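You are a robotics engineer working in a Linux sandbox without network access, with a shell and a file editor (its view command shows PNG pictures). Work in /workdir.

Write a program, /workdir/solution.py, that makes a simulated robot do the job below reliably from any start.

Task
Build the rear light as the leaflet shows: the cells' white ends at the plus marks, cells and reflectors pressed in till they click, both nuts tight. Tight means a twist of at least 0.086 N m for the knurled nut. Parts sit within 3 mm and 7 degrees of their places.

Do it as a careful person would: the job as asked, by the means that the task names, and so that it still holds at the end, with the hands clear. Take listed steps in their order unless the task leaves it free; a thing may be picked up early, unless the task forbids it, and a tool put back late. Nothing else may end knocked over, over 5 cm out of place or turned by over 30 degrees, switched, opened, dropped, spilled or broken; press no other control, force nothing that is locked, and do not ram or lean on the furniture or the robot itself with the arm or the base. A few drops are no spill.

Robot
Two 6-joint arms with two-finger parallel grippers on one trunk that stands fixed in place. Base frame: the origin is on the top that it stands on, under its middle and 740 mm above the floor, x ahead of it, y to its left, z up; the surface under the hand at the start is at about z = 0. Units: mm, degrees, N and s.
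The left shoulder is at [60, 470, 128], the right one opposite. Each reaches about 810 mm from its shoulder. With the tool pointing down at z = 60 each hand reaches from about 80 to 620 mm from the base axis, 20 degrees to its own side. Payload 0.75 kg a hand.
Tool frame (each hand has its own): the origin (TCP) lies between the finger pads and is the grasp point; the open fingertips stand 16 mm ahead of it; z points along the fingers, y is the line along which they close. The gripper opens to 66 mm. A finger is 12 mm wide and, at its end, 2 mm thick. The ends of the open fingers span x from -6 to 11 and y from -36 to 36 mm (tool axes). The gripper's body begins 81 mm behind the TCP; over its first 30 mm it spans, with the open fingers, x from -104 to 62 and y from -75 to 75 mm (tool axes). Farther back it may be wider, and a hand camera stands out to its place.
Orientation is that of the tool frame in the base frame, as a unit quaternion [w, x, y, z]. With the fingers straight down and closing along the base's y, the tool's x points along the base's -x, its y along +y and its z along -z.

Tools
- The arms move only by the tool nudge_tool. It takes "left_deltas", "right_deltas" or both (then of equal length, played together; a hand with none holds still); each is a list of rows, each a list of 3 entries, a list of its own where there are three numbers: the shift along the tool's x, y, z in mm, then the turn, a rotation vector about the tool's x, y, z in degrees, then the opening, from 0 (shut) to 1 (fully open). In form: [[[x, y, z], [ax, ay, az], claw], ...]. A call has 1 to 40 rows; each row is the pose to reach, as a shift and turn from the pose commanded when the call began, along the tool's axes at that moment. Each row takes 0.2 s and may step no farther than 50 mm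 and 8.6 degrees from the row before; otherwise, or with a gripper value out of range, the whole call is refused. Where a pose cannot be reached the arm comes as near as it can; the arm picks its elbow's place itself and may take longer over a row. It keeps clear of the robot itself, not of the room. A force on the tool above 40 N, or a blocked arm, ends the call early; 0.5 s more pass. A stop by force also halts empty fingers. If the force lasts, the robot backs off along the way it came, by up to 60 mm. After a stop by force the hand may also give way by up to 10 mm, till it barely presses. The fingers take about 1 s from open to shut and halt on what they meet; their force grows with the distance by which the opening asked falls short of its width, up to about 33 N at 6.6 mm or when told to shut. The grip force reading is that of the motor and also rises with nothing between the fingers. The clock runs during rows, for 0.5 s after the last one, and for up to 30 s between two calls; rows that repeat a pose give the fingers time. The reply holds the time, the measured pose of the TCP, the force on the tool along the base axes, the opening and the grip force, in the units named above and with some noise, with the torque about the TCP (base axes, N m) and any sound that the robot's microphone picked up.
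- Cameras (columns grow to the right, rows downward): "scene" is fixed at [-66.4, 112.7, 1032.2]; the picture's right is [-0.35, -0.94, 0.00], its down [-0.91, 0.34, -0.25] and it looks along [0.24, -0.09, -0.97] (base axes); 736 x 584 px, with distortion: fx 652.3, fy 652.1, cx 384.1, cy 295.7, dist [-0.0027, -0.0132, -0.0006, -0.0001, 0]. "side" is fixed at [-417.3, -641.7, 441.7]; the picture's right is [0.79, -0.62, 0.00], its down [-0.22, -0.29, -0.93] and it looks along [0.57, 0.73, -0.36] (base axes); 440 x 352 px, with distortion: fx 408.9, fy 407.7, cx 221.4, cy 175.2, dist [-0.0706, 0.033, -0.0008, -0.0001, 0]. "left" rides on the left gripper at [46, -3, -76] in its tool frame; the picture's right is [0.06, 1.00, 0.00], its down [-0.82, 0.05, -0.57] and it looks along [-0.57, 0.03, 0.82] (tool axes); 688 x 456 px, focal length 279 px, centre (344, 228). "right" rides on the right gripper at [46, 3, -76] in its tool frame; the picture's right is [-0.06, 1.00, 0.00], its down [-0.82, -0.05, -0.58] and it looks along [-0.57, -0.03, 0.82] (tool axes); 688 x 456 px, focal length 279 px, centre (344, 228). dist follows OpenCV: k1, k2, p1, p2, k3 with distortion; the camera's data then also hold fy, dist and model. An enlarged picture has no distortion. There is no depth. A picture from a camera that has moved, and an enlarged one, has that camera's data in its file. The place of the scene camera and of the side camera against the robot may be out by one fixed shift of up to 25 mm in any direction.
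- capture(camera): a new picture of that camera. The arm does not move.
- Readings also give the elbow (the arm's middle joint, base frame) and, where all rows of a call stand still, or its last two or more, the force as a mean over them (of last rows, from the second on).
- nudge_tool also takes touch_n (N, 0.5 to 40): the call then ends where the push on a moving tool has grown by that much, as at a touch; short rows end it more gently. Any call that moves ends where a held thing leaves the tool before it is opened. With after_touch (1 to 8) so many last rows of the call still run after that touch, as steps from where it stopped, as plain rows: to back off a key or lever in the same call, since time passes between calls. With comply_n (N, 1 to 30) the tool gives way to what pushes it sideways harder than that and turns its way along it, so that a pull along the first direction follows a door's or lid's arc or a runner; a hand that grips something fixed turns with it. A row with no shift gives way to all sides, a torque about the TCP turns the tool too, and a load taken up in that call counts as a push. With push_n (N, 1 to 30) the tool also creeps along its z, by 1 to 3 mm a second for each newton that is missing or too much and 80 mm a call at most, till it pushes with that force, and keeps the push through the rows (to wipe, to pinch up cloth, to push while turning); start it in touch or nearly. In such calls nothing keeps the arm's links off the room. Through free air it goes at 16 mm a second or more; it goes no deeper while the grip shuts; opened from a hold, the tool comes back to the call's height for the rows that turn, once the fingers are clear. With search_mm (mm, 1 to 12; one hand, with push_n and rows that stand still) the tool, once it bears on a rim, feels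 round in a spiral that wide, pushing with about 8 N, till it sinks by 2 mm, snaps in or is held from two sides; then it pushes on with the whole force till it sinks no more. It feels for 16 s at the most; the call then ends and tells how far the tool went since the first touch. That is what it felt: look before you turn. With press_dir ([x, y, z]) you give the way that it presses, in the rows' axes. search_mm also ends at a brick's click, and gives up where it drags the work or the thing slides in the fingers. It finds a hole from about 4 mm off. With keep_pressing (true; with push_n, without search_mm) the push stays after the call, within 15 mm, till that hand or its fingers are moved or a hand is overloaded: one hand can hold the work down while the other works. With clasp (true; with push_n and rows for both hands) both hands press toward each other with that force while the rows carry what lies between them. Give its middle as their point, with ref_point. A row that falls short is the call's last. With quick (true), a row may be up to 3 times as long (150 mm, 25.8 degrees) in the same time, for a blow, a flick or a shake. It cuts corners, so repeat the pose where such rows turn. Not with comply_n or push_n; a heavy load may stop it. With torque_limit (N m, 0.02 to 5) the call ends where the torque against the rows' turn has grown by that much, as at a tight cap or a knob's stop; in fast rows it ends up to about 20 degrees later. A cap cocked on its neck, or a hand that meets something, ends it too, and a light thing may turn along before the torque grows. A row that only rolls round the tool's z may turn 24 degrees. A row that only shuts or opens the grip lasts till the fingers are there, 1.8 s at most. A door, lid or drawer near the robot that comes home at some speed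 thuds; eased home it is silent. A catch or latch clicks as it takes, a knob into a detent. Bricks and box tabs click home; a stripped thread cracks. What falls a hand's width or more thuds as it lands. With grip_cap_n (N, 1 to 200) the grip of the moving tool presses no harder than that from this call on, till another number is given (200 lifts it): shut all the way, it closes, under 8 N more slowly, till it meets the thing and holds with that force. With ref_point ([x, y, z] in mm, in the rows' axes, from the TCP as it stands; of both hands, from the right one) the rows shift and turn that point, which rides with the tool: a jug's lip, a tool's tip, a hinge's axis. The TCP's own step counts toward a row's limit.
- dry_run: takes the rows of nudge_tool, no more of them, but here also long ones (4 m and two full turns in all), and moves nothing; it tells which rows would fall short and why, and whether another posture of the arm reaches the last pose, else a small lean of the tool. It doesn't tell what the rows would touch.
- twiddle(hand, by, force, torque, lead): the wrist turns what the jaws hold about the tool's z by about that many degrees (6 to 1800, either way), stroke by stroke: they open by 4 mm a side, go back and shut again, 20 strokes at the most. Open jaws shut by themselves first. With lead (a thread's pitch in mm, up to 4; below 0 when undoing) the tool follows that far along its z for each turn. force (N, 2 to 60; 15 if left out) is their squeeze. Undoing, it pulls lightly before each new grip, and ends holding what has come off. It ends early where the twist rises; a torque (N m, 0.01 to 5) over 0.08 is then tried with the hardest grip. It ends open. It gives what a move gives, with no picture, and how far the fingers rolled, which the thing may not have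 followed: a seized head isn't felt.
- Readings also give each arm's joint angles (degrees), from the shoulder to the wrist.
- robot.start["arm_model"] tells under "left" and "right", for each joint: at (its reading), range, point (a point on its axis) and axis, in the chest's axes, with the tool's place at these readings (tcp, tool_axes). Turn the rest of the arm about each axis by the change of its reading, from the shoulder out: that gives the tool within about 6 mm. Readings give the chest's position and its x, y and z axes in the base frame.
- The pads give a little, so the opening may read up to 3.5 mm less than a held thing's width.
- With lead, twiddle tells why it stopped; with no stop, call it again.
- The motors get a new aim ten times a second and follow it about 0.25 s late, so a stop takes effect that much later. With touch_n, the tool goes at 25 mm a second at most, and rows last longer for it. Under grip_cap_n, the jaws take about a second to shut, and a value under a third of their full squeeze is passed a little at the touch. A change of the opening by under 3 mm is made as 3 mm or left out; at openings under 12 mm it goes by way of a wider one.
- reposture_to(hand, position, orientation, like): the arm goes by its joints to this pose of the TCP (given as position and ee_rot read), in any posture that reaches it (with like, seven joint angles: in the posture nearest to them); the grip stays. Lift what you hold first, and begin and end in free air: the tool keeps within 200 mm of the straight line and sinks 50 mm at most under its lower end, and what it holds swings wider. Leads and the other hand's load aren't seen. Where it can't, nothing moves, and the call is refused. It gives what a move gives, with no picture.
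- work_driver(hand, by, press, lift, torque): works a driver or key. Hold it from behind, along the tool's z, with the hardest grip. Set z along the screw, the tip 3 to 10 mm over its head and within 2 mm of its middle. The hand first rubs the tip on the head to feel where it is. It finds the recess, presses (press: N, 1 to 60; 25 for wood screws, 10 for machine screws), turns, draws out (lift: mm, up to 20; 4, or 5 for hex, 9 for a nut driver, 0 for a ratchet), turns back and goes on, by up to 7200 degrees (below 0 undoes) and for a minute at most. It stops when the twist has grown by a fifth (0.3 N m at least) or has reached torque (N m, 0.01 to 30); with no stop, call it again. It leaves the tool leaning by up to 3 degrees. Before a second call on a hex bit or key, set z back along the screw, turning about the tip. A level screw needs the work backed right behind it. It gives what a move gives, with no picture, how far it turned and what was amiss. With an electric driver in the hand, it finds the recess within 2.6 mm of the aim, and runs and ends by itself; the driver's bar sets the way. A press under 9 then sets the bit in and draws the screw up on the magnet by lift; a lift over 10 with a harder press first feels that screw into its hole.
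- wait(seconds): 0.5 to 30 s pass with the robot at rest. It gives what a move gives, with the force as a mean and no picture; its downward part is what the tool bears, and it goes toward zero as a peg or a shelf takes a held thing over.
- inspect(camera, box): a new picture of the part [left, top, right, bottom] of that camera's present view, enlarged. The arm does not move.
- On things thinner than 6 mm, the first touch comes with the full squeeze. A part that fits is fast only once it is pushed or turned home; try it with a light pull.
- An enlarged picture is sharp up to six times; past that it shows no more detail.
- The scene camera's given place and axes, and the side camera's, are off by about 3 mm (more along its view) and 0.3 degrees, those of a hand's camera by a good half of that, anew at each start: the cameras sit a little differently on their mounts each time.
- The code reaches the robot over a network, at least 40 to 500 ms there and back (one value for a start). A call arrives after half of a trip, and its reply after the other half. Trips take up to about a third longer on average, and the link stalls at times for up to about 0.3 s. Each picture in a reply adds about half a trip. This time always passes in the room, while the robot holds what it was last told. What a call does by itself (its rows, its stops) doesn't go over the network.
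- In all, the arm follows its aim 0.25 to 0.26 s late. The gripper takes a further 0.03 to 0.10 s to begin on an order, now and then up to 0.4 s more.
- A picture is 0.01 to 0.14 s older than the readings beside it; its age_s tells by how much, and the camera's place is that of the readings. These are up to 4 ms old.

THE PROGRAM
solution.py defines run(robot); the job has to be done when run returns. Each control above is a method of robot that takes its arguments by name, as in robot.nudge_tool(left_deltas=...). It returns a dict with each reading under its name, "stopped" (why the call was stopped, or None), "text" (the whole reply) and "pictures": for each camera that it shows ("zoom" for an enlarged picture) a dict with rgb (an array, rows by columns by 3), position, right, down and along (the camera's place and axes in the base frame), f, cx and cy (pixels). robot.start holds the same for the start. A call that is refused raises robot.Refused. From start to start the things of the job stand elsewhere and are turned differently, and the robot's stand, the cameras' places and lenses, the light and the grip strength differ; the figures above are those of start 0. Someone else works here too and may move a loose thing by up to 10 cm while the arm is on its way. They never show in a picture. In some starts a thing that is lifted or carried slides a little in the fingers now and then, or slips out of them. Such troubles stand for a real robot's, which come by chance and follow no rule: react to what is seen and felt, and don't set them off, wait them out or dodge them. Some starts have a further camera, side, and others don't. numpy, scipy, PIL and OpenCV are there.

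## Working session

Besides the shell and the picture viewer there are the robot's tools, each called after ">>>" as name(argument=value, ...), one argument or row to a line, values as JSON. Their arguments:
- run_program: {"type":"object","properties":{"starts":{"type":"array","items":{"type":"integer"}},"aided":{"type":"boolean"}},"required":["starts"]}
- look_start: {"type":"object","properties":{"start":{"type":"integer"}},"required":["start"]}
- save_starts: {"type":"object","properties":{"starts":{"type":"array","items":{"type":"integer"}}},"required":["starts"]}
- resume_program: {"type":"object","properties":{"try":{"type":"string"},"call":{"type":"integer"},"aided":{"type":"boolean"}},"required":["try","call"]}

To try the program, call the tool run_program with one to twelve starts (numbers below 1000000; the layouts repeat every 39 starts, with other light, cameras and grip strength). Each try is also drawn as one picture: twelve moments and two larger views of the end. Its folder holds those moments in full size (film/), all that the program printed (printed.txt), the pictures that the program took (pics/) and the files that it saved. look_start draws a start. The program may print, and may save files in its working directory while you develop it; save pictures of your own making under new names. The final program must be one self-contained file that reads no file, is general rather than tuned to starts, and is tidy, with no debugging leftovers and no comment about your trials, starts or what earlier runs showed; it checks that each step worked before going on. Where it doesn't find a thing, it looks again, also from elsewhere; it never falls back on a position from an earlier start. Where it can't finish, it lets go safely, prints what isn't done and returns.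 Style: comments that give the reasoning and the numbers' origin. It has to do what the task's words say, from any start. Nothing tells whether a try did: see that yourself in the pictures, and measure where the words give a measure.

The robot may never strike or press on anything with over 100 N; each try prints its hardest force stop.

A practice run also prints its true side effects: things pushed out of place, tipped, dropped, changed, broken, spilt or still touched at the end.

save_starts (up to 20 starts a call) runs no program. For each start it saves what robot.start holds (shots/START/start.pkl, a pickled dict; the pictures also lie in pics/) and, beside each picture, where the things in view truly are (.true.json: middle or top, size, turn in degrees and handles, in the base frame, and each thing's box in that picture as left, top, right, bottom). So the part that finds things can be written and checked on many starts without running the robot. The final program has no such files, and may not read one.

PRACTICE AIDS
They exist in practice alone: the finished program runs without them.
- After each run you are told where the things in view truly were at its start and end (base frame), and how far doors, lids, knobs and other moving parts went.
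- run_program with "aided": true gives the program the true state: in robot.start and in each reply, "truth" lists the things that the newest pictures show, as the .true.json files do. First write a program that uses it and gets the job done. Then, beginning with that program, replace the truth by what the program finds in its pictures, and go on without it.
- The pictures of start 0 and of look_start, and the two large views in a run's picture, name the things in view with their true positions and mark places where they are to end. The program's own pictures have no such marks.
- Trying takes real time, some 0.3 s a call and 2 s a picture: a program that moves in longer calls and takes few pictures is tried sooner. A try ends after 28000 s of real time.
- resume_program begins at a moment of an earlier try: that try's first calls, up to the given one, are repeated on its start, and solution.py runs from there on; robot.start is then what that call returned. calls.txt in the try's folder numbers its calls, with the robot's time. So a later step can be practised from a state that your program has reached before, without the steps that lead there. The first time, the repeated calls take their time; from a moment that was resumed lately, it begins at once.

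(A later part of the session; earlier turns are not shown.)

```bash
cd /workdir && cat src/e_scene.py src/f_plan.py; cat dev/dbg.py; cat dev/res.py; cat dev/sum.sh; cat dev/sub.py
```

```text
# ----------------------------------------------------------------------------------------
# Finding the things on the table.
# ----------------------------------------------------------------------------------------
class Kind:
    """A sort of thing. It looks the same after a turn by period (0: after any turn)."""

    def __init__(self, name, shape, period, count=1, rest=0.0, near=None):
        self.name, self.shape, self.period, self.count, self.rest = name, shape, period, count, rest
        self.near = near or shape                                # its shape in enlarged pictures from a hand
        self.size = np.linalg.norm(shape.points[:, :2], axis=1).max()
        self.top = max(centre[2] + half[2] for centre, half in shape.boxes)
        self.pitch = float(np.clip(self.size / 16, 1, 4))        # mm a pixel, for sliding it over the table
        steps = max(1, round(period * DEG * self.size / (2.5 * self.pitch)))
        self.yaws = np.arange(steps) * period / steps


HOLDER = Kind("holder", holder_shape(), 360)
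TRAY = Kind("tray", tray_shape(), 180)
LEAFLET = Kind("leaflet", leaflet_shape(), 360)
BOARD = Kind("diode board", board_shape(), 360)
CUP = Kind("mirror cup", cup_shape(), 0, near=cup_shape(True))
CELL = Kind("cell", cell_shape(), 360, 2, rest=7.0)
COVER = Kind("cover", cover_shape(), 180)
NUT = Kind("knurled nut", nut_shape(), 0, 2, near=nut_shape(True))
REFLECTOR = Kind("reflector", reflector_shape(), 180, 2, near=reflector_shape(True))
ROBOT = Kind("robot", robot_shape(), 0)
LEAFLET.yaws = np.arange(-40, 41, 2)                             # it faces the robot
TABLE = np.array([[-70, -550], [630, 490]])                      # what the hands reach of the top


def stitched(whole, tiles):
    """One sharp view out of enlarged parts of a picture, each brought to the whole's brightness."""
    f = float(np.median([tile.f for tile in tiles]))
    corners = np.array([(np.array([[0, 0], tile.size]) - tile.centre) * f / tile.f for tile in tiles])
    centre = -corners[:, 0].min(0)
    size = tuple(np.ceil(corners[:, 1].max(0) + centre).astype(int))
    rgb, clear = np.zeros((*size[::-1], 3), np.uint8), np.zeros(size[::-1], np.uint8)
    for tile in tiles:
        grid = np.stack(np.meshgrid(*(np.arange(4, n, 8.0) for n in tile.size)), -1)
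        rays = np.dstack([(grid - tile.centre) / tile.f, np.ones(grid.shape[:2])]) * 100
        gain = whole.colours(whole.project(rays)).mean((0, 1)) / tile.colours(grid).mean((0, 1))
        warp = np.c_[np.eye(2) * f / tile.f, centre - tile.centre * f / tile.f]
        inside = cv2.warpAffine(np.pad(tile.clear[2:-2, 2:-2], 2), warp, size) > 0
        rgb[inside] = np.clip(cv2.warpAffine(tile.rgb, warp, size, flags=cv2.INTER_CUBIC)[inside] * gain, 0, 255)
        clear[inside] = 1
    right, down, along, position = whole.pose[:3].T
    view = View(dict(rgb=rgb, f=f, cx=centre[0], cy=centre[1], right=right, down=down, along=along, position=position))
    view.clear = clear
    return view


def scene_view(robot):
    """The table in the scene camera, enlarged piece by piece to about 0.6 mm a pixel."""
    whole = View(robot.capture(camera="scene")["pictures"]["scene"])
    x, y = np.meshgrid(*(np.arange(low, high + 1, 20) for low, high in TABLE.T))
    points = carry(inverse(whole.pose), np.c_[x.ravel(), y.ravel(), np.zeros(x.size)])
    pixels = whole.project(points)
    pixels = pixels[whole.shows(pixels, 0)]
    size = np.round(whole.size / np.clip(np.median(points[:, 2]) / whole.f / 0.6, 2, 5))
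    low, high = pixels.min(0), pixels.max(0)
    count = np.ceil((high - low - 8) / (size - 8)).astype(int)
    tiles = []
    for left in np.linspace(low[0], high[0] - size[0], count[0]):
        for top in np.linspace(low[1], high[1] - size[1], count[1]):
            corner = np.floor([left, top])
            if ((pixels > corner + 4) & (pixels < corner + size - 4)).all(1).sum() > 8:
                box = [int(v) for v in (*corner, *(corner + size))]
                tiles.append(View(robot.inspect(camera="scene", box=box)["pictures"]["zoom"]))
    return stitched(whole, tiles)


def resting_freedom(kind, T, shift, yaw, height, tilt):
    """The twists of a thing that lies at T (camera's frame). A cell may lean on the tray."""
    if kind is CELL:
        return freedom(T, (shift, shift, height + 2), (0, tilt + 6, yaw), T[:3, 3])
    return freedom(T, (shift, shift, height), (tilt, tilt, yaw if kind.period else 0), T[:3, 3])


class Thing:
    def __init__(self, kind, T, quality=1.0):
        self.kind, self.pose, self.quality = kind, T, quality

    def distance(self, points):
        return self.kind.shape.distance(carry(inverse(self.pose), points))

    def covers(self, point, eye):
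        """Whether the point lies in this thing, or behind it as seen from eye."""
        point, eye = carry(inverse(self.pose), [point, eye])
        shape = self.kind.shape
        return shape.distance(point[None])[0] < 1 or shape.hides(point[None], eye, 0)[0]


def occluders(things, camera):
    return [(thing.kind.shape, inverse(camera) @ thing.pose) for thing in things]


def find(kind, view, camera, known=(), area=TABLE, height=1.0, tries=5):
    """Things of this kind in an area of the table and apart from the known ones, the best first."""
    half = max(0.09 * camera[2, 3], 40)      # the slant of the view changes little over such a square
    counts = np.ceil((area[1] - area[0]) / (2 * half)).astype(int)
    likely = []
    for cell in np.ndindex(*counts):
        middle = area[0] + (np.array(cell) + 0.5) * (area[1] - area[0]) / counts
        likely += likely_poses(kind.shape, kind.rest, kind.yaws, kind.pitch, view, camera, middle, half)
    found = []
    for score, T in sorted(likely, key=lambda pair: -pair[0]):
        middle = np.r_[T[:2, 3], 10]
        if any(norm(T[:2, 3] - other.pose[:2, 3]) < 0.5 * kind.size for other in found) or any(
                thing.covers(middle, camera[:3, 3]) for thing in known if thing.kind is not TRAY):
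            continue
        fits = []
        for yaw in (0, 180) if kind in (HOLDER, BOARD) else (0,):        # these two look much alike both ways
            seen = inverse(camera) @ T @ pose(yaw=yaw)
            fits.append(search(kind.shape, seen, [view], resting_freedom(kind, seen, 1.5 * kind.pitch, 4, height, 0.4)))
        fit = max(fits, key=lambda fit: fit.count)
        shown = kind.shape.seen_from(inverse(fit.pose)[:3, 3])[4]
        share = min(fit.share, 1.3 * fit.count / max(shown.sum(), len(shown) / 3))
        found.append(Thing(kind, camera @ fit.pose, (share + score) / 2 * (fit.strain < 7)))
        if len(found) == tries:
            break
    apart = []
    for thing in sorted(found, key=lambda thing: -thing.quality):
        if all(other.distance(thing.pose[None, :3, 3])[0] > 4 for other in apart):
            apart.append(thing)
    return apart


# ----------------------------------------------------------------------------------------
# Planning: how to take a part so that it can be put in, clear of everything else.
# ----------------------------------------------------------------------------------------
class Grip:
    """How a sort of part is handled.

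    across, width: the axis that the fingers close along (None: any) and the part's width there.
    tips, squeeze: the fingertips' height in the part's frame, and their force.
    slides, lifts: other places for the fingers, to the side and upward.
    entry: the height over its seat at which the part meets pegs, studs or rims.
    stop: the most that it stays over its seat once it has passed them and is set down lightly.
    """

    def __init__(self, across, width, tips, squeeze, slides, lifts, entry, stop):
        self.across, self.width, self.tips, self.squeeze = across, width, tips, squeeze
        self.slides, self.lifts, self.entry, self.stop = slides, lifts, entry, stop


# The tips stay 1.5 mm off the table and 2 mm over the frames on the cover.
GRIPS = {
    BOARD: Grip(EY, 34, 1.5, 20, (0, 6, -6, 12, -12), (0, 2.5), PEG_Z - FLOOR_Z, 3),
    CUP: Grip(None, 24, 1.8, 12, (0,), (0, 3, 5.5), 5.5, 2.5),
    CELL: Grip(EY, 14, -4, 33, (0, 4, -4, 8, -8), (0, 2), 10.5, 6.5),
    COVER: Grip(EX, 58, 3, 33, (0, 8, -8, 16, -16), (0, 5, 10.5), STUD_Z - WALL_Z, 3),
    NUT: Grip(None, 18, 3, 15, (0,), (0, 3), STUD_Z - WALL_Z - COVER_TOP, 7),
    REFLECTOR: Grip(EX, 44, 4.2, 33, (0, 4, -4), (0, 1.5), FRAME_TOP - COVER_TOP, 3.5),
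}
LEANS = (0, 8, -8, 16, -16, 24, -24, 32, -32)            # of the hand, about the line that the fingers close along
BODY = body_points()
PADS = np.array([2, 0, TIP_Z - 4])           # where the fingers bear on a part


def clearance(T, openings, things):
    """The least room round the fingers at these openings; the gripper's body needs 8 mm more."""
    fingers, body = carry(T, np.vstack([finger_points(o) for o in openings])), carry(T, BODY)
    room = min(10.0, body[:, 2].min() - 8)   # over the table
    for thing in things:
        away = thing.distance(T[None, :3, 3])[0]
        if away < 130:
            room = min(room, thing.distance(fingers).min())
        if away < 200:
            room = min(room, thing.distance(body).min() - 8)
    return room


def tightness(room):
    return math.inf if room < 0.4 else 3.0 * max(0, 3 - room) ** 2


def grasps(part):
    """(cost, tool pose) for the ways to close the fingers on the part, the plainest first."""
    grip, found = GRIPS[part.kind], []
    turns = np.arange(0, 360, 15) if grip.across is None else heading(grip.across) + np.array([-90, 90])
    for yaw, lean, slide, lift in itertools.product(turns, LEANS, grip.slides, grip.lifts):
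        R = turn(EZ * yaw) @ DOWN @ turn(EY * lean)
        corners = np.array([[-1.2, 0, TIP_Z], [8.5, 0, TIP_Z]]) @ R.T
        place = np.r_[(turn(EZ * yaw) @ EX * slide - R @ PADS)[:2], grip.tips + lift - corners[:, 2].min()]
        for roll in (0, 12, -12) if part.kind is CELL else (0,):
            T = part.pose @ pose(R=turn(EX * roll)) @ pose(place, R)
            cost = 0.15 * abs(lean) + 0.1 * angle_between(T[:3, 2], -EZ) + 0.3 * abs(slide) + 0.6 * lift
            found.append((cost, T))
    return sorted(found, key=lambda pair: pair[0])


def alike(kind):
    """Turns that leave the part looking the same."""
    if kind is CELL:
        return [pose(R=turn(EX * roll)) for roll in range(-20, 21, 4)]
    return [pose(yaw=yaw) for yaw in np.arange(0, 360, kind.period or 15)]


def best_placing(arm, kind, held, seat, things):
    """(cost, tool pose) to bring a part, at held in the tool's frame, to its seat."""
    best, width = (math.inf, None), GRIPS[kind].width
    options = []
    for twin in alike(kind):
        T = seat @ twin @ inverse(held)
        turning = abs(wrap(heading(T[:3, 1]) - heading(arm.tool[:3, 1])))
        options.append((arm.effort(T) + 0.15 * angle_between(T[:3, 2], -EZ) + 0.002 * turning, T))
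    for cost, T in sorted(options, key=lambda pair: pair[0]):
        if cost < best[0] and arm.effort(raised(T, max(25, STUD_Z + 12 - seat[2, 3]))) < math.inf:
            cost += tightness(clearance(raised(T, 1), [width + 4], things))
            best = min(best, (cost, T), key=lambda pair: pair[0])
    return best


class Plan:
    def __init__(self, cost=math.inf, arm=None, grasp=None, opening=None):
        self.cost, self.arm, self.grasp, self.opening = cost, arm, grasp, opening


def best_grasp(arms, part, things, seat=None, allowed=lambda arm, T: True):
    """The cheapest way to take the part, and to put it on its seat too if one is given."""
    best, width, placings = Plan(), GRIPS[part.kind].width, {}
    for base, T in grasps(part):
        if base >= best.cost:
            break
        for arm in arms:
            cost = base + arm.effort(T)
            if cost >= best.cost or arm.effort(raised(T, 35)) == math.inf:
                continue
            if carry(T, finger_points(width + 10))[:, 2].min() < 0.8:
                continue
            # 5 mm of air on each side of the part where there is room for it, else 2.5.
            extra, opening = min((tightness(clearance(T, [width, o], things)) + 0.4 * (width + 10 - o), o)
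                                 for o in (min(width + 10, FULL_OPENING), width + 5))
            cost += extra
            if seat is not None and cost < best.cost:
                held = inverse(T) @ part.pose
                key = arm.name, tuple(np.round(held[:3, 2:] if part.kind.period == 0 else held[:3], 2).ravel())
                if key not in placings:
                    placings[key] = best_placing(arm, part.kind, held, seat, things)[0]
                cost += placings[key]
            if cost < best.cost and allowed(arm, T):
                best = Plan(cost, arm, T, opening)
    return best


# ---------------- development only ----------------
import pickle, time, builtins, traceback
np.set_printoptions(linewidth=200, suppress=True, precision=2)
DBG = dict(n=0, save=True, verbose=1, calls=0, keep=True, log=[], t0=time.time())
KINDS = {k.name: k for k in (HOLDER, TRAY, LEAFLET, ROBOT, *PARTS)}
class Proxy:
    def __init__(self, robot): self._r = robot; self.start = robot.start; self.Refused = robot.Refused
    def __getattr__(self, name):
        f = getattr(self._r, name)
        def call(**kw):
            r = f(**kw); DBG["calls"] += 1
            if "truth" in r: DBG["truth"] = r["truth"]
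            if name == "dry_run" and "every row" not in r["text"] and DBG["verbose"] > 1: print("   dry", r["text"][:200])
            return r
        return call
def overlay(shape, T, view, others=()):
    img = (255 * (view.rgb[:, :, ::-1] / 255.) ** .7).astype(np.uint8)
    img[view.clear == 0, 2] = np.maximum(img[view.clear == 0, 2], 60)
    places, pixels, normals, tones, _ = visible_edges(shape, T, view, others)
    if len(places):
        o, q = find_edges(view, pixels, normals, tones, 2)
        for p, a, b in zip(pixels, o, q):
            cv2.circle(img, tuple(np.round(p * 8).astype(int)), 8, (0, 255, 0) if abs(a) < 1.2 and b > .25 else (255, 0, 255), -1, cv2.LINE_AA, 3)
    return img
_search = search
def search(shape, T, views, free, others=(), keep=4):
    fit = _search(shape, T, views, free, others, keep)
    import sys
    who = sys._getframe(1).f_code.co_name
    if who == "sight": who = sys._getframe(2).f_code.co_name
    if who != "find":
        name = next((k.name.split()[-1] for k in (HOLDER, *PARTS) if k.shape is shape or k.near is shape), "other")
        DBG["n"] += 1
        if DBG["verbose"]: print(f"   [{DBG['n']}] {who} {name} share {fit.share:.2f} n {fit.count} strain {fit.strain:.1f} moved {gap(fit.pose, T)}")
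        if DBG["save"]:
            img = overlay(shape, fit.pose, views[0], others)
            cv2.putText(img, f"{DBG['n']} {who} {name} {fit.share:.2f}", (4, 30), 0, .6, (0, 255, 255), 1)
            cv2.imwrite(f"fit{DBG['n']:03d}.jpg", img)
            v = views[0]
            if DBG.get("keep"): pickle.dump(dict(n=DBG["n"], who=who, name=name, pose=fit.pose, prior=T, free=free, share=fit.share, f=v.f, centre=v.centre, cam=v.pose, png=cv2.imencode(".png", np.dstack([v.rgb, v.clear]))[1], others=[(o.boxes, w) for o, w in others], opening=DBG.get("opening"), boxes=list(shape.boxes)), open(f"fit{DBG['n']:03d}.pkl", "wb"))
    return fit
_read = Arm.read
def read(self, reply):
    _read(self, reply); DBG["opening"] = self.opening; DBG["t"] = reply.get("time")
    extra = [l for l in reply.get("text", "").split("\n") if l and not l.startswith(("left_", "right_", "time", "chest", "left joints allow", "right joints allow", "stops so far"))]
    if reply is not self.robot.start and (extra or reply.get("stopped")): print("   t", reply["time"], "call", DBG["calls"], "REPLY", " / ".join(extra)[:300] or reply.get("stopped"))
    if hasattr(self, "command"): DBG["log"].append((DBG["calls"], self.name, self.in_step, self.command.copy(), self.q.copy(), self.force.copy(), np.array(reply[self.name + "_torque"]), self.opening))
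Arm.read = read
_come = Arm.come_down
def come_down(self, T, point, tolerance, tries=6):
    n = DBG["calls"]; ok = _come(self, T, point, tolerance, tries)
    print(f"   come_down {ok} calls {DBG['calls'] - n} miss", np.array(self.miss(T, point)))
    return ok
Arm.come_down = come_down
def rel(T):
    g = inverse(DBG["job"].holder.pose) @ T
    return np.r_[g[:3, 3], g[:2, 2] / DEG, heading(g[:3, 0])]
_send = Arm.send
def send(self, *a, **kw):
    import sys
    f = sys._getframe(1)
    _send(self, *a, **kw)
    if f.f_code.co_name == "lower" and DBG["verbose"]:
        T = inverse(DBG["job"].holder.pose) @ self.tool @ (self.held if self.load else pose(TIP_Z * EZ, DOWN))
        print(f"      lower d {f.f_locals['depth']:.1f} push {f.f_locals['push']}:", "part" if self.load else "tips", T[:3, 3], "tilt", T[:2, 2] / DEG, "yaw %.1f" % heading(T[:3, 0]), "F", self.force, "open", self.opening)
Arm.send = send
def dump(job, tag):
    things = job.things + [a.load for a in job.arms if a.load and a.load not in job.things]
    ix = lambda t: None if t is None else next(i for i, x in enumerate(things) if x is t)
    st = dict(calls=DBG["calls"], n=DBG["n"], things=[(t.kind.name, t.pose, t.quality) for t in things], fixed=list(map(ix, job.fixed)), fitted=list(map(ix, job.fitted)), loose=list(map(ix, job.loose)),
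              holder=ix(job.holder), scene_camera=job.scene_camera, busy=job.busy and job.busy.name, surveyed=job.surveyed, missed=job.missed,
              seats={k.name: [(ix(s.base), s.place[:3, 3], ix(s.part), s.clicked, s.done) for s in v] for k, v in job.seats.items()},
              arms=[dict(cal=a.calibration.__dict__, load=ix(a.load), **{k: getattr(a, k) for k in ("mount", "held", "command", "in_step", "claw", "learnt_lag", "q", "opening", "force")}) for a in job.arms])
    pickle.dump(st, open(f"state{DBG['calls']:04d}.pkl", "wb"))
    pickle.dump(DBG["log"], open("log.pkl", "wb"))
def restore(job, path):
    st = pickle.load(open(path, "rb")); DBG["calls"] = st["calls"]; DBG["n"] = st["n"]
    things = [Thing(KINDS[k], T, q) for k, T, q in st["things"]]; get = lambda i: None if i is None else things[i]
    job.fixed, job.fitted, job.loose = ([things[i] for i in st[k]] for k in ("fixed", "fitted", "loose"))
    job.holder, job.scene_camera, job.surveyed, job.missed = get(st["holder"]), st["scene_camera"], st["surveyed"], st["missed"]
    for k, v in st["seats"].items():
        job.seats[KINDS[k]] = []
        for base, place, part, clicked, done in v:
            s = Seat(KINDS[k], things[base], place); s.part, s.clicked, s.done = get(part), clicked, done; job.seats[KINDS[k]].append(s)
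    for a, d in zip(job.arms, st["arms"]):
        a.calibration.__dict__.update(d.pop("cal")); a.load = get(d.pop("load")); a.__dict__.update(d)
        a.lens = View(job.robot.capture(camera=a.name)["pictures"][a.name])
        if a.name == st["busy"]: job.busy = a
def traced(cls, name, save=False, after=None):
    f = getattr(cls, name)
    def g(self, *a, **kw):
        what = " ".join(x.kind.name + (str(x.pose[:2, 3].round()) if hasattr(x, "pose") else "") if hasattr(x, "kind") else x.name for x in a if hasattr(x, "kind") or hasattr(x, "name"))
        print(f"== {name} {what} | call {DBG['calls']} t {DBG.get('t')} real {time.time() - DBG['t0']:.0f}")
        if save and self.holder: dump(self, name)
        r = f(self, *a, **kw)
        if after: after(self, r, *a)
        return r
    setattr(cls, name, g)
traced(Job, "step", True); traced(Job, "put_in", True); traced(Job, "make_fast", True); traced(Job, "set_aside"); traced(Job, "press_home"); traced(Job, "tighten"); traced(Job, "screw", after=lambda job, r, *a: print("   turned", r)); traced(Job, "recover"); traced(Workplace, "sweep"); traced(Workplace, "calibrate")
traced(Job, "take", after=lambda job, arm, *a: print("   held", arm.name, arm.held[:3, 3], "lean", round(angle_between(arm.tool[:3, 2], -EZ)), "open", arm.opening))
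traced(Job, "inspect_seat", after=lambda job, r, seat: print("   seat", rel(seat.part.pose), "offset", np.array(seat.offset()), *[(t["centre"], t["yaw"], t["tilt"]) for t in DBG.get("truth", []) if seat.kind.name in t["name"] and norm(np.array(t["centre"][:2]) - seat.pose[:2, 3]) < 25]))
traced(Workplace, "survey", after=lambda job, r: print("   ", [(t.kind.name[:8], t.pose[:3, 3].round().tolist(), round(float(t.quality), 2)) for t in job.things[1:]]))
_init = Job.__init__
def init(self, robot):
    _init(self, robot); DBG["job"] = self
    if DBG.get("resume"): restore(self, DBG["resume"])
Job.__init__ = init
_run = run
def run(robot):
    try: _run(Proxy(robot))
    finally:
        pickle.dump(DBG["log"], open("log.pkl", "wb")); print("END calls", DBG["calls"], "real", round(time.time() - DBG["t0"]))
DBG["resume"] = "/workdir/runs/023_start1/state0440.pkl"
#!/bin/sh
# the unusual lines of a run
for d in "$@"; do echo "#### $d"; grep -n "trying again\|giving up\|not done\|REPLY\|== survey\|== sweep\|== set_aside\|come_down False\|Traceback\|Error\|^END" runs/$d/printed.txt | grep -v "heard: snap$\|torque grew" | cut -c1-190; done
def sub(path, a, b, n=1):
    path = '/workdir/' + path
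    s = open(path).read(); assert s.count(a) >= 1, (path, a); open(path, 'w').write(s.replace(a, b, n))
```

```bash
cd /workdir && cat src/c_shapes.py; cat dev/x8.py; cat dev/kf2.py dev/lag2.py
```

```text
# ----------------------------------------------------------------------------------------
# The things. All sizes were measured in enlarged camera pictures. The holder's frame stands on
# the table under the middle of the housing, x toward the plus marks and y along its length.
# A part's frame lies in the middle of its underside, a cell's in the middle of its axis.
# ----------------------------------------------------------------------------------------
PLATE_Z, FLOOR_Z, WALL_Z, PEG_Z, STUD_Z = 13.8, 30.0, 37.9, 41.8, 66.5
BOARD_TOP, COVER_TOP, FRAME_TOP = 8.6, 19.1, 21.1
CELL_Y, STUD_Y, FRAME_Y = 38.0, 61.0, 33.0
TIP_Z = 16.2                                 # the fingertips, ahead of the TCP


def hexagon(x, y, size):
    t = np.arange(6) * 60 * DEG
    return np.c_[x + size * np.cos(t), y + size * np.sin(t)]


def holder_shape():
    shape = Shape()
    shape.border(rectangle(0, 0, 55, 105), PLATE_Z, OUTLINE, BLUE, 1.2, count=30)
    shape.border(rectangle(0, 0, 29, 72), WALL_Z, OUTLINE, DARK, 0.5, count=24)
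    shape.solid((0, 0), 55, 105, 0, 12.5)
    shape.solid((0, 0), 29, 72, PLATE_Z, 28)
    a, w = 3.3, 1.14
    plus = np.array([(a, -w), (a, w), (w, w), (w, a), (-w, a), (-w, w), (-a, w), (-a, -w), (-w, -w),
                     (-w, -a), (w, -a), (w, -w)])
    for s in (1, -1):
        for t in (1, -1):                    # bolts, cell clips and contact tabs
            shape.border(hexagon(44 * t, 94 * s, 5.75), 18, OUTLINE, LIGHT, 0.3, count=3)
            shape.solid((44 * t, 94 * s), 4.5, 4.5, PLATE_Z, 17.3)
            for u in (9.1, -9.1):
                shape.solid((19.5 * t, CELL_Y * s + u), 3, 1.5, 28, 39.3)
            shape.solid((26 * t, CELL_Y * s), 0.5, 5, 28, 42.3)
        shape.solid((28 * s, 0), 1, 72, 28, WALL_Z)
        shape.solid((0, 71 * s), 29, 1, 28, WALL_Z)
        # The label under each cell, with its minus and plus marks.
        shape.border(rectangle(0, CELL_Y * s, 17.08, 4.65), 32.5, MARK, LIGHT, count=12)
        shape.border(rectangle(-13.1, CELL_Y * s, 0.85, 2.73), 32.5, MARK, DARK, count=2)
        shape.border(plus + [13.3, CELL_Y * s], 32.5, MARK, RED, count=1)
        # The clamp at each end, the stud with its boss, and the peg for the board.
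        shape.border(rectangle(0, 80.15 * s, 11.6, 7.55), 33, OUTLINE, LIGHT, 0.4, count=8)
        shape.solid((0, 80.15 * s), 11.3, 7.2, PLATE_Z, 32.3)
        shape.solid((0, 80.15 * s), 4.5, 4.5, 33, 36)
        shape.flanks((0, STUD_Y * s, 44), (0, STUD_Y * s, 65), 2.5, ANY, count=12)
        shape.ring((0, STUD_Y * s, STUD_Z), 1.5, EZ, OUTLINE, ANY, count=10)
        shape.solid((0, STUD_Y * s), 2.5, 2.5, 28, STUD_Z)
        shape.solid((0, STUD_Y * s), 5, 5, 28, 36.8)
        shape.flanks((16, 11 * s, 32), (16, 11 * s, 39), 2, DARK, count=5)
        shape.solid((16, 11 * s), 2, 2, 28, PEG_Z)
    return shape


def tray_shape():
    shape = Shape()
    shape.border(rectangle(0, 0, 34, 50), 6, OUTLINE, RED, count=20)
    shape.band(rectangle(0, 0, 34, 50), 0, RED, 20)
    shape.solid((0, 0), 34, 50, 0, 6)
    for x in (20, -20):                      # the nubs that keep a cell from rolling
        for y in (-31.7, -16.3, 16.3, 31.7):
            shape.solid((x, y), 3, 1.5, 6, 9.5)
    return shape


def leaflet_shape():
    """The lower part of the leaflet's card. Its frame lies in the middle of the foot, x away from the robot."""
    shape = Shape()
    slope = np.array([math.sin(35 * DEG), 0, math.cos(35 * DEG)])
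    face = np.cross(slope, EY)
    shape.line((0, -210, 2), (0, 210, 2), face, -slope, MARK, PALE, count=36)
    for s in (1, -1):
        shape.line((0, 210 * s, 2), slope * 90 + (0, 210 * s, 2), face, s * EY, MARK, PALE, count=12)
    for z in range(0, 270, 15):
        shape.solid((0.35 * z + 105, 0), 95 - 0.35 * z, 209, z, z + 15)
    return shape


def robot_shape():
    """The mast, which leans backward, and the arms' feet, about the base frame's origin."""
    shape = Shape()
    for size, top in ((52, 42), (44, 62), (34, 95)):
        shape.round_solid((0, 0), size, 0, top)
    for z in range(95, 400, 30):
        shape.solid((-0.35 * (z - 80), 0), 25, 20, z, z + 30)
    for s in (1, -1):
        shape.round_solid((60, 470 * s), 108, 0, 22)
        shape.round_solid((60, 470 * s), 66, 0, 160)
    shape.points = np.zeros((1, 15))
    return shape


def board_shape():
    shape = Shape()
    outline = rectangle(0, 0, 23, 17)
    shape.border(outline, BOARD_TOP, OUTLINE, GREEN, 0.35, count=20)
    shape.band(outline, 7.6, GREEN, 20)
    shape.border(outline, 0, OUTLINE, ANY, 0.4, -EZ, count=8)
    for s in (1, -1):
        shape.ring((16, 11 * s, BOARD_TOP), 2.9, EZ, OUTLINE, ANY, count=16, hole=True)
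        shape.ring((16, 11 * s, 7.6), 2.6, EZ, MARK, GREEN, count=12, hole=True)
    shape.ring((0, 0, BOARD_TOP), 4.45, -EZ, OUTLINE, PALE, count=20)
    shape.ring((0, 0, 12.6), 4.45, EZ, OUTLINE, PALE, count=20)
    shape.border(rectangle(-18.3, 9.2, 2.5, 4), 9.9, OUTLINE, DARK, count=4)
    shape.border(rectangle(-18.3, -10, 2.5, 3), 9.9, OUTLINE, DARK, count=4)
    shape.solid((0, 0), 23, 17, 0, 7.5)
    shape.solid((0, 0), 3.2, 3.2, 7.5, 14)
    return shape


def cup_shape(near=False):
    """The cup is a mirror: its sides look like the table, and its rim is pale but for a gripper near it."""
    shape = Shape()
    shape.ring((0, 0, 10.5), 12.1, EZ, MARK, ANY if near else PALE, count=64)
    if near:
        shape.ring((0, 0, 10.5), 11, EZ, MARK, ANY, count=56)
    shape.ring((0, 0, 0), 12.1, -EZ, OUTLINE, ANY, count=16)
    shape.round_solid((0, 0), 11.6, 0, 10.2)
    return shape


def cell_shape():
    """The white end lies toward x; its nub stands out to x = 25."""
    shape = Shape()
    shape.flanks(-23.5 * EX, 11 * EX, 7.13, TEAL, 24)
    shape.flanks(12.5 * EX, 22.5 * EX, 7.16, PALE, 8)
    shape.ring(-25.15 * EX, 7.13, -EX, OUTLINE, TEAL, 0.8, 30)
    shape.ring(23.9 * EX, 7.16, EX, OUTLINE, PALE, 0.85, 30)
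    t = (np.arange(30)[:, None] + 0.5) * 12 * DEG
    out = np.cos(t) * EY + np.sin(t) * EZ
    shape.add(11.9 * EX + 7.16 * out, np.cross(EX, out), out, EX, 0, MARK, TEAL)
    for a in (20, 45, 70):
        shape.solid((-0.9, 0), 23.7, 6.6 * math.cos(a * DEG), -6.6 * math.sin(a * DEG), 6.6 * math.sin(a * DEG))
    return shape


def cover_shape():
    shape = Shape()
    outline = rectangle(0, 0, 29.05, 72)
    shape.border(outline, 19.3, OUTLINE, RED, 0.4, count=30)
    shape.border(outline, 0, OUTLINE, RED, 0.3, -EZ, count=30)
    shape.uprights(29.05, 72, 1, 19, RED, 0.4, 8)
    shape.ring((0, 0, 19.3), 12.5, EZ, MARK, ANY, count=24)
    for s in (1, -1):
        shape.ring((0, STUD_Y * s, 19.3), 3.1, EZ, OUTLINE, ANY, count=20, hole=True)
        shape.border(rectangle(0, FRAME_Y * s, 24.4, 17.2), FRAME_TOP, OUTLINE, ANY, count=8)
        shape.border(rectangle(0, FRAME_Y * s, 22.8, 15.3)[::-1], FRAME_TOP, OUTLINE, ANY, count=8)
    shape.solid((0, 0), 29, 72, 0, COVER_TOP)
    return shape


def nut_shape(near=False):
    """On the table it is yellow with a dark hole; on the cover it mirrors the red, and the stud shines."""
    shape, tone = Shape(rough=0.45), ANY if near else YELLOW      # rough with its knurling
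    shape.ring((0, 0, 11), 8.8, EZ, OUTLINE, tone, count=48)
    shape.ring((0, 0, 0), 8.8, -EZ, OUTLINE, tone, count=40)
    shape.flanks(0.5 * EZ, 10.5 * EZ, 9.0, tone, 10)
    shape.ring((0, 0, 11), 2.85, EZ, MARK, ANY if near else LIGHT, count=30, hole=True)
    shape.round_solid((0, 0), 8.5, 0, 10.7)
    return shape


def reflector_shape(near=False):
    """Over the red cover its outline has no colour of its own, and the frame hides its foot."""
    shape, tone = Shape(), ANY if near else RED
    outline = rectangle(0, 0, 21.66, 14.17)
    shape.border(outline, 10, OUTLINE, tone, 0.8, count=20)
    shape.band(outline, 4, RED, 20)
    shape.uprights(21.66, 14.17, 4.5, 9.3, tone, 0.6, 4)
    if not near:
        shape.border(rectangle(0, 0, 22, 14.5), 0, OUTLINE, DARK, 0.5, -EZ, count=12)
    shape.solid((0, 0), 21.6, 14.1, 0, 10)
    return shape


def fingers_shape(opening):
    """The edges of both fingers that face the hand camera, in the tool's frame."""
    shape = Shape()
    for s in (1, -1):
        def at(x, y, z):
            return x, s * (opening / 2 + y), z
        shape.line(at(8.5, 0.05, TIP_Z), at(-1.2, 0.05, TIP_Z), -EZ, -s * EY, MARK, DARK, count=10)
        shape.line(at(-1.2, 0.05, TIP_Z), at(-15.7, 3.9, -25), -EZ, -EX, MARK, DARK, count=24)
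        shape.line(at(8.5, 1.65, TIP_Z), at(15.3, 18.4, -20), -EZ, EZ, MARK, DARK, count=24)
    return shape


def finger_outlines(opening):
    """What the fingers hide from the hand camera, with a margin of about 1 mm."""
    outline = np.array([(10, -0.8, 17.5), (10, 2.8, 17.5), (17, 19.5, -20), (24, 30, -42), (24, 90, -42),
                        (-60, 90, -42), (-75, 4, -45), (-17, 2.6, -25), (-2.2, -0.8, TIP_Z)])
    return [(outline + [0, opening / 2, 0]) * [1, s, 1] for s in (1, -1)]


@functools.cache
def finger_points(opening):
    """Points all over the outside of both fingers, up to 60 mm behind their tips."""
    points = []
    for up in (0, 3, 6, 10, 14, 19, 24, 30, 36, 44, 52, 60):
        thick = 1.8 + 0.463 * min(up, 45)
        for x in np.linspace(-1.2 - 0.35 * up, 8.5 + 0.19 * up, 4 + up // 8):
            points += [(x, s * (opening / 2 + y), TIP_Z - up) for s in (1, -1) for y in (0.3, thick)]
    return np.array(points)


def body_points():
    """The gripper's body and its camera, by the figures in the robot's description."""
    x, y = np.meshgrid(np.linspace(-104, 62, 8), np.linspace(-75, 75, 7))
    box = [np.c_[x.ravel(), y.ravel(), np.full(x.size, z)] for z in (-81, -115)]
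    camera = [(x, y, z) for x, z in ((30, -78), (66, -58), (82, -80)) for y in (-22, 0, 22)]
    return np.vstack(box + [camera])

def run(robot):
    np.set_printoptions(linewidth=220, suppress=True, precision=2)
    job = Job(robot)
    arm = job.arms[0]; job.park(job.arms[1]); arm.get_in_step()
    C = dict(comply_n=30)
    def show(tag):
        print("  ", tag, arm.reply["time"], gap(arm.tool, T)[:5], "dq", wrap(arm.q - arm.command), "F", arm.force)
    for x, y, yaw, z in ((270, -20, -60, 100), (260, 60, 30, 100), (330, 150, 100, 60)):
        T = hand_pose(x, y, z, yaw)
        for mode in ("plain start", "comply start", "take up"):
            print("###", x, y, mode)
            arm.go(raised(T, 50)); arm.go(raised(T, 28), raised(T, 24), step=8, **(C if mode != "plain start" else {})); show("start")
            if mode == "take up":
                c = arm.command.copy(); c[1] = max(c[1], arm.q[1] - 0.6); arm.send([c], **C); show("taken")
            for k in range(8):
                arm.send([arm.sunk(arm.command, 3)], step=4, hold=k > 3, **C); show("sink")
            arm.set_fingers(40); show("fing"); arm.set_fingers(66); show("fing")
    arm.send([arm.sunk(arm.command, -3)], step=4, hold=2, **C)
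    print(arm.reply["text"])
import pickle, sys, numpy as np
exec(open('/workdir/solution.py').read().split('# ---------------- development only')[0])
np.set_printoptions(linewidth=220, suppress=True, precision=2)
log = pickle.load(open(sys.argv[1], 'rb'))
a, b = int(sys.argv[2]), int(sys.argv[3])
for call, name, ins, cmd, q, F, M, op in log:
    if a <= call <= b:
        side = 1 if name == 'left' else -1
        J = chain(q, side)[1]
        Jr = np.vstack([J[:3] / DEG / 1000, J[3:]])
        f = lambda v: ' '.join(f'{x:6.2f}' for x in v)
        print(call, int(ins), 'dq', f(wrap(q - cmd)), '| tau', f(Jr.T @ np.r_[F, M]), '| F', f(F), '| M', f(M), '| q', f(q))
import pickle, sys, glob, numpy as np, cv2
exec(open('/workdir/solution.py').read().split('def run(robot)')[0])
files=sorted(glob.glob('runs/028_*/log.pkl'))
img=np.full((len(files)*170,1500,3),255,np.uint8)
for r,f in enumerate(files):
    log=pickle.load(open(f,'rb'))
    oy=r*170+85
    for v in (-1,-.5,0,.5,1): cv2.line(img,(0,int(oy-v*70)),(1500,int(oy-v*70)),(210,210,210) if v else (0,0,0),1)
    last={}
    for call,name,ins,cmd,q,F,M,op in log:
        x=int(call*1.3)
        if not ins: cv2.line(img,(x,oy-80),(x,oy+80),(0,200,255),1)
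        a=last.get(name); last[name]=q
        if a is None or not ins: continue
        mv=wrap(q-a); dq=wrap(q-cmd)
        if abs(mv[0])>.1: cv2.circle(img,(x,int(oy-(dq[0]+.15*np.sign(mv[0]))*70)),2,(255,0,0) if name=='left' else (0,160,0),-1)
        if mv[2]>.2 and abs(F[2])<6.5: cv2.circle(img,(x,int(oy-dq[2]*70)),1,(0,0,255),-1)
cv2.imwrite('dev/lag1.png',img)
```

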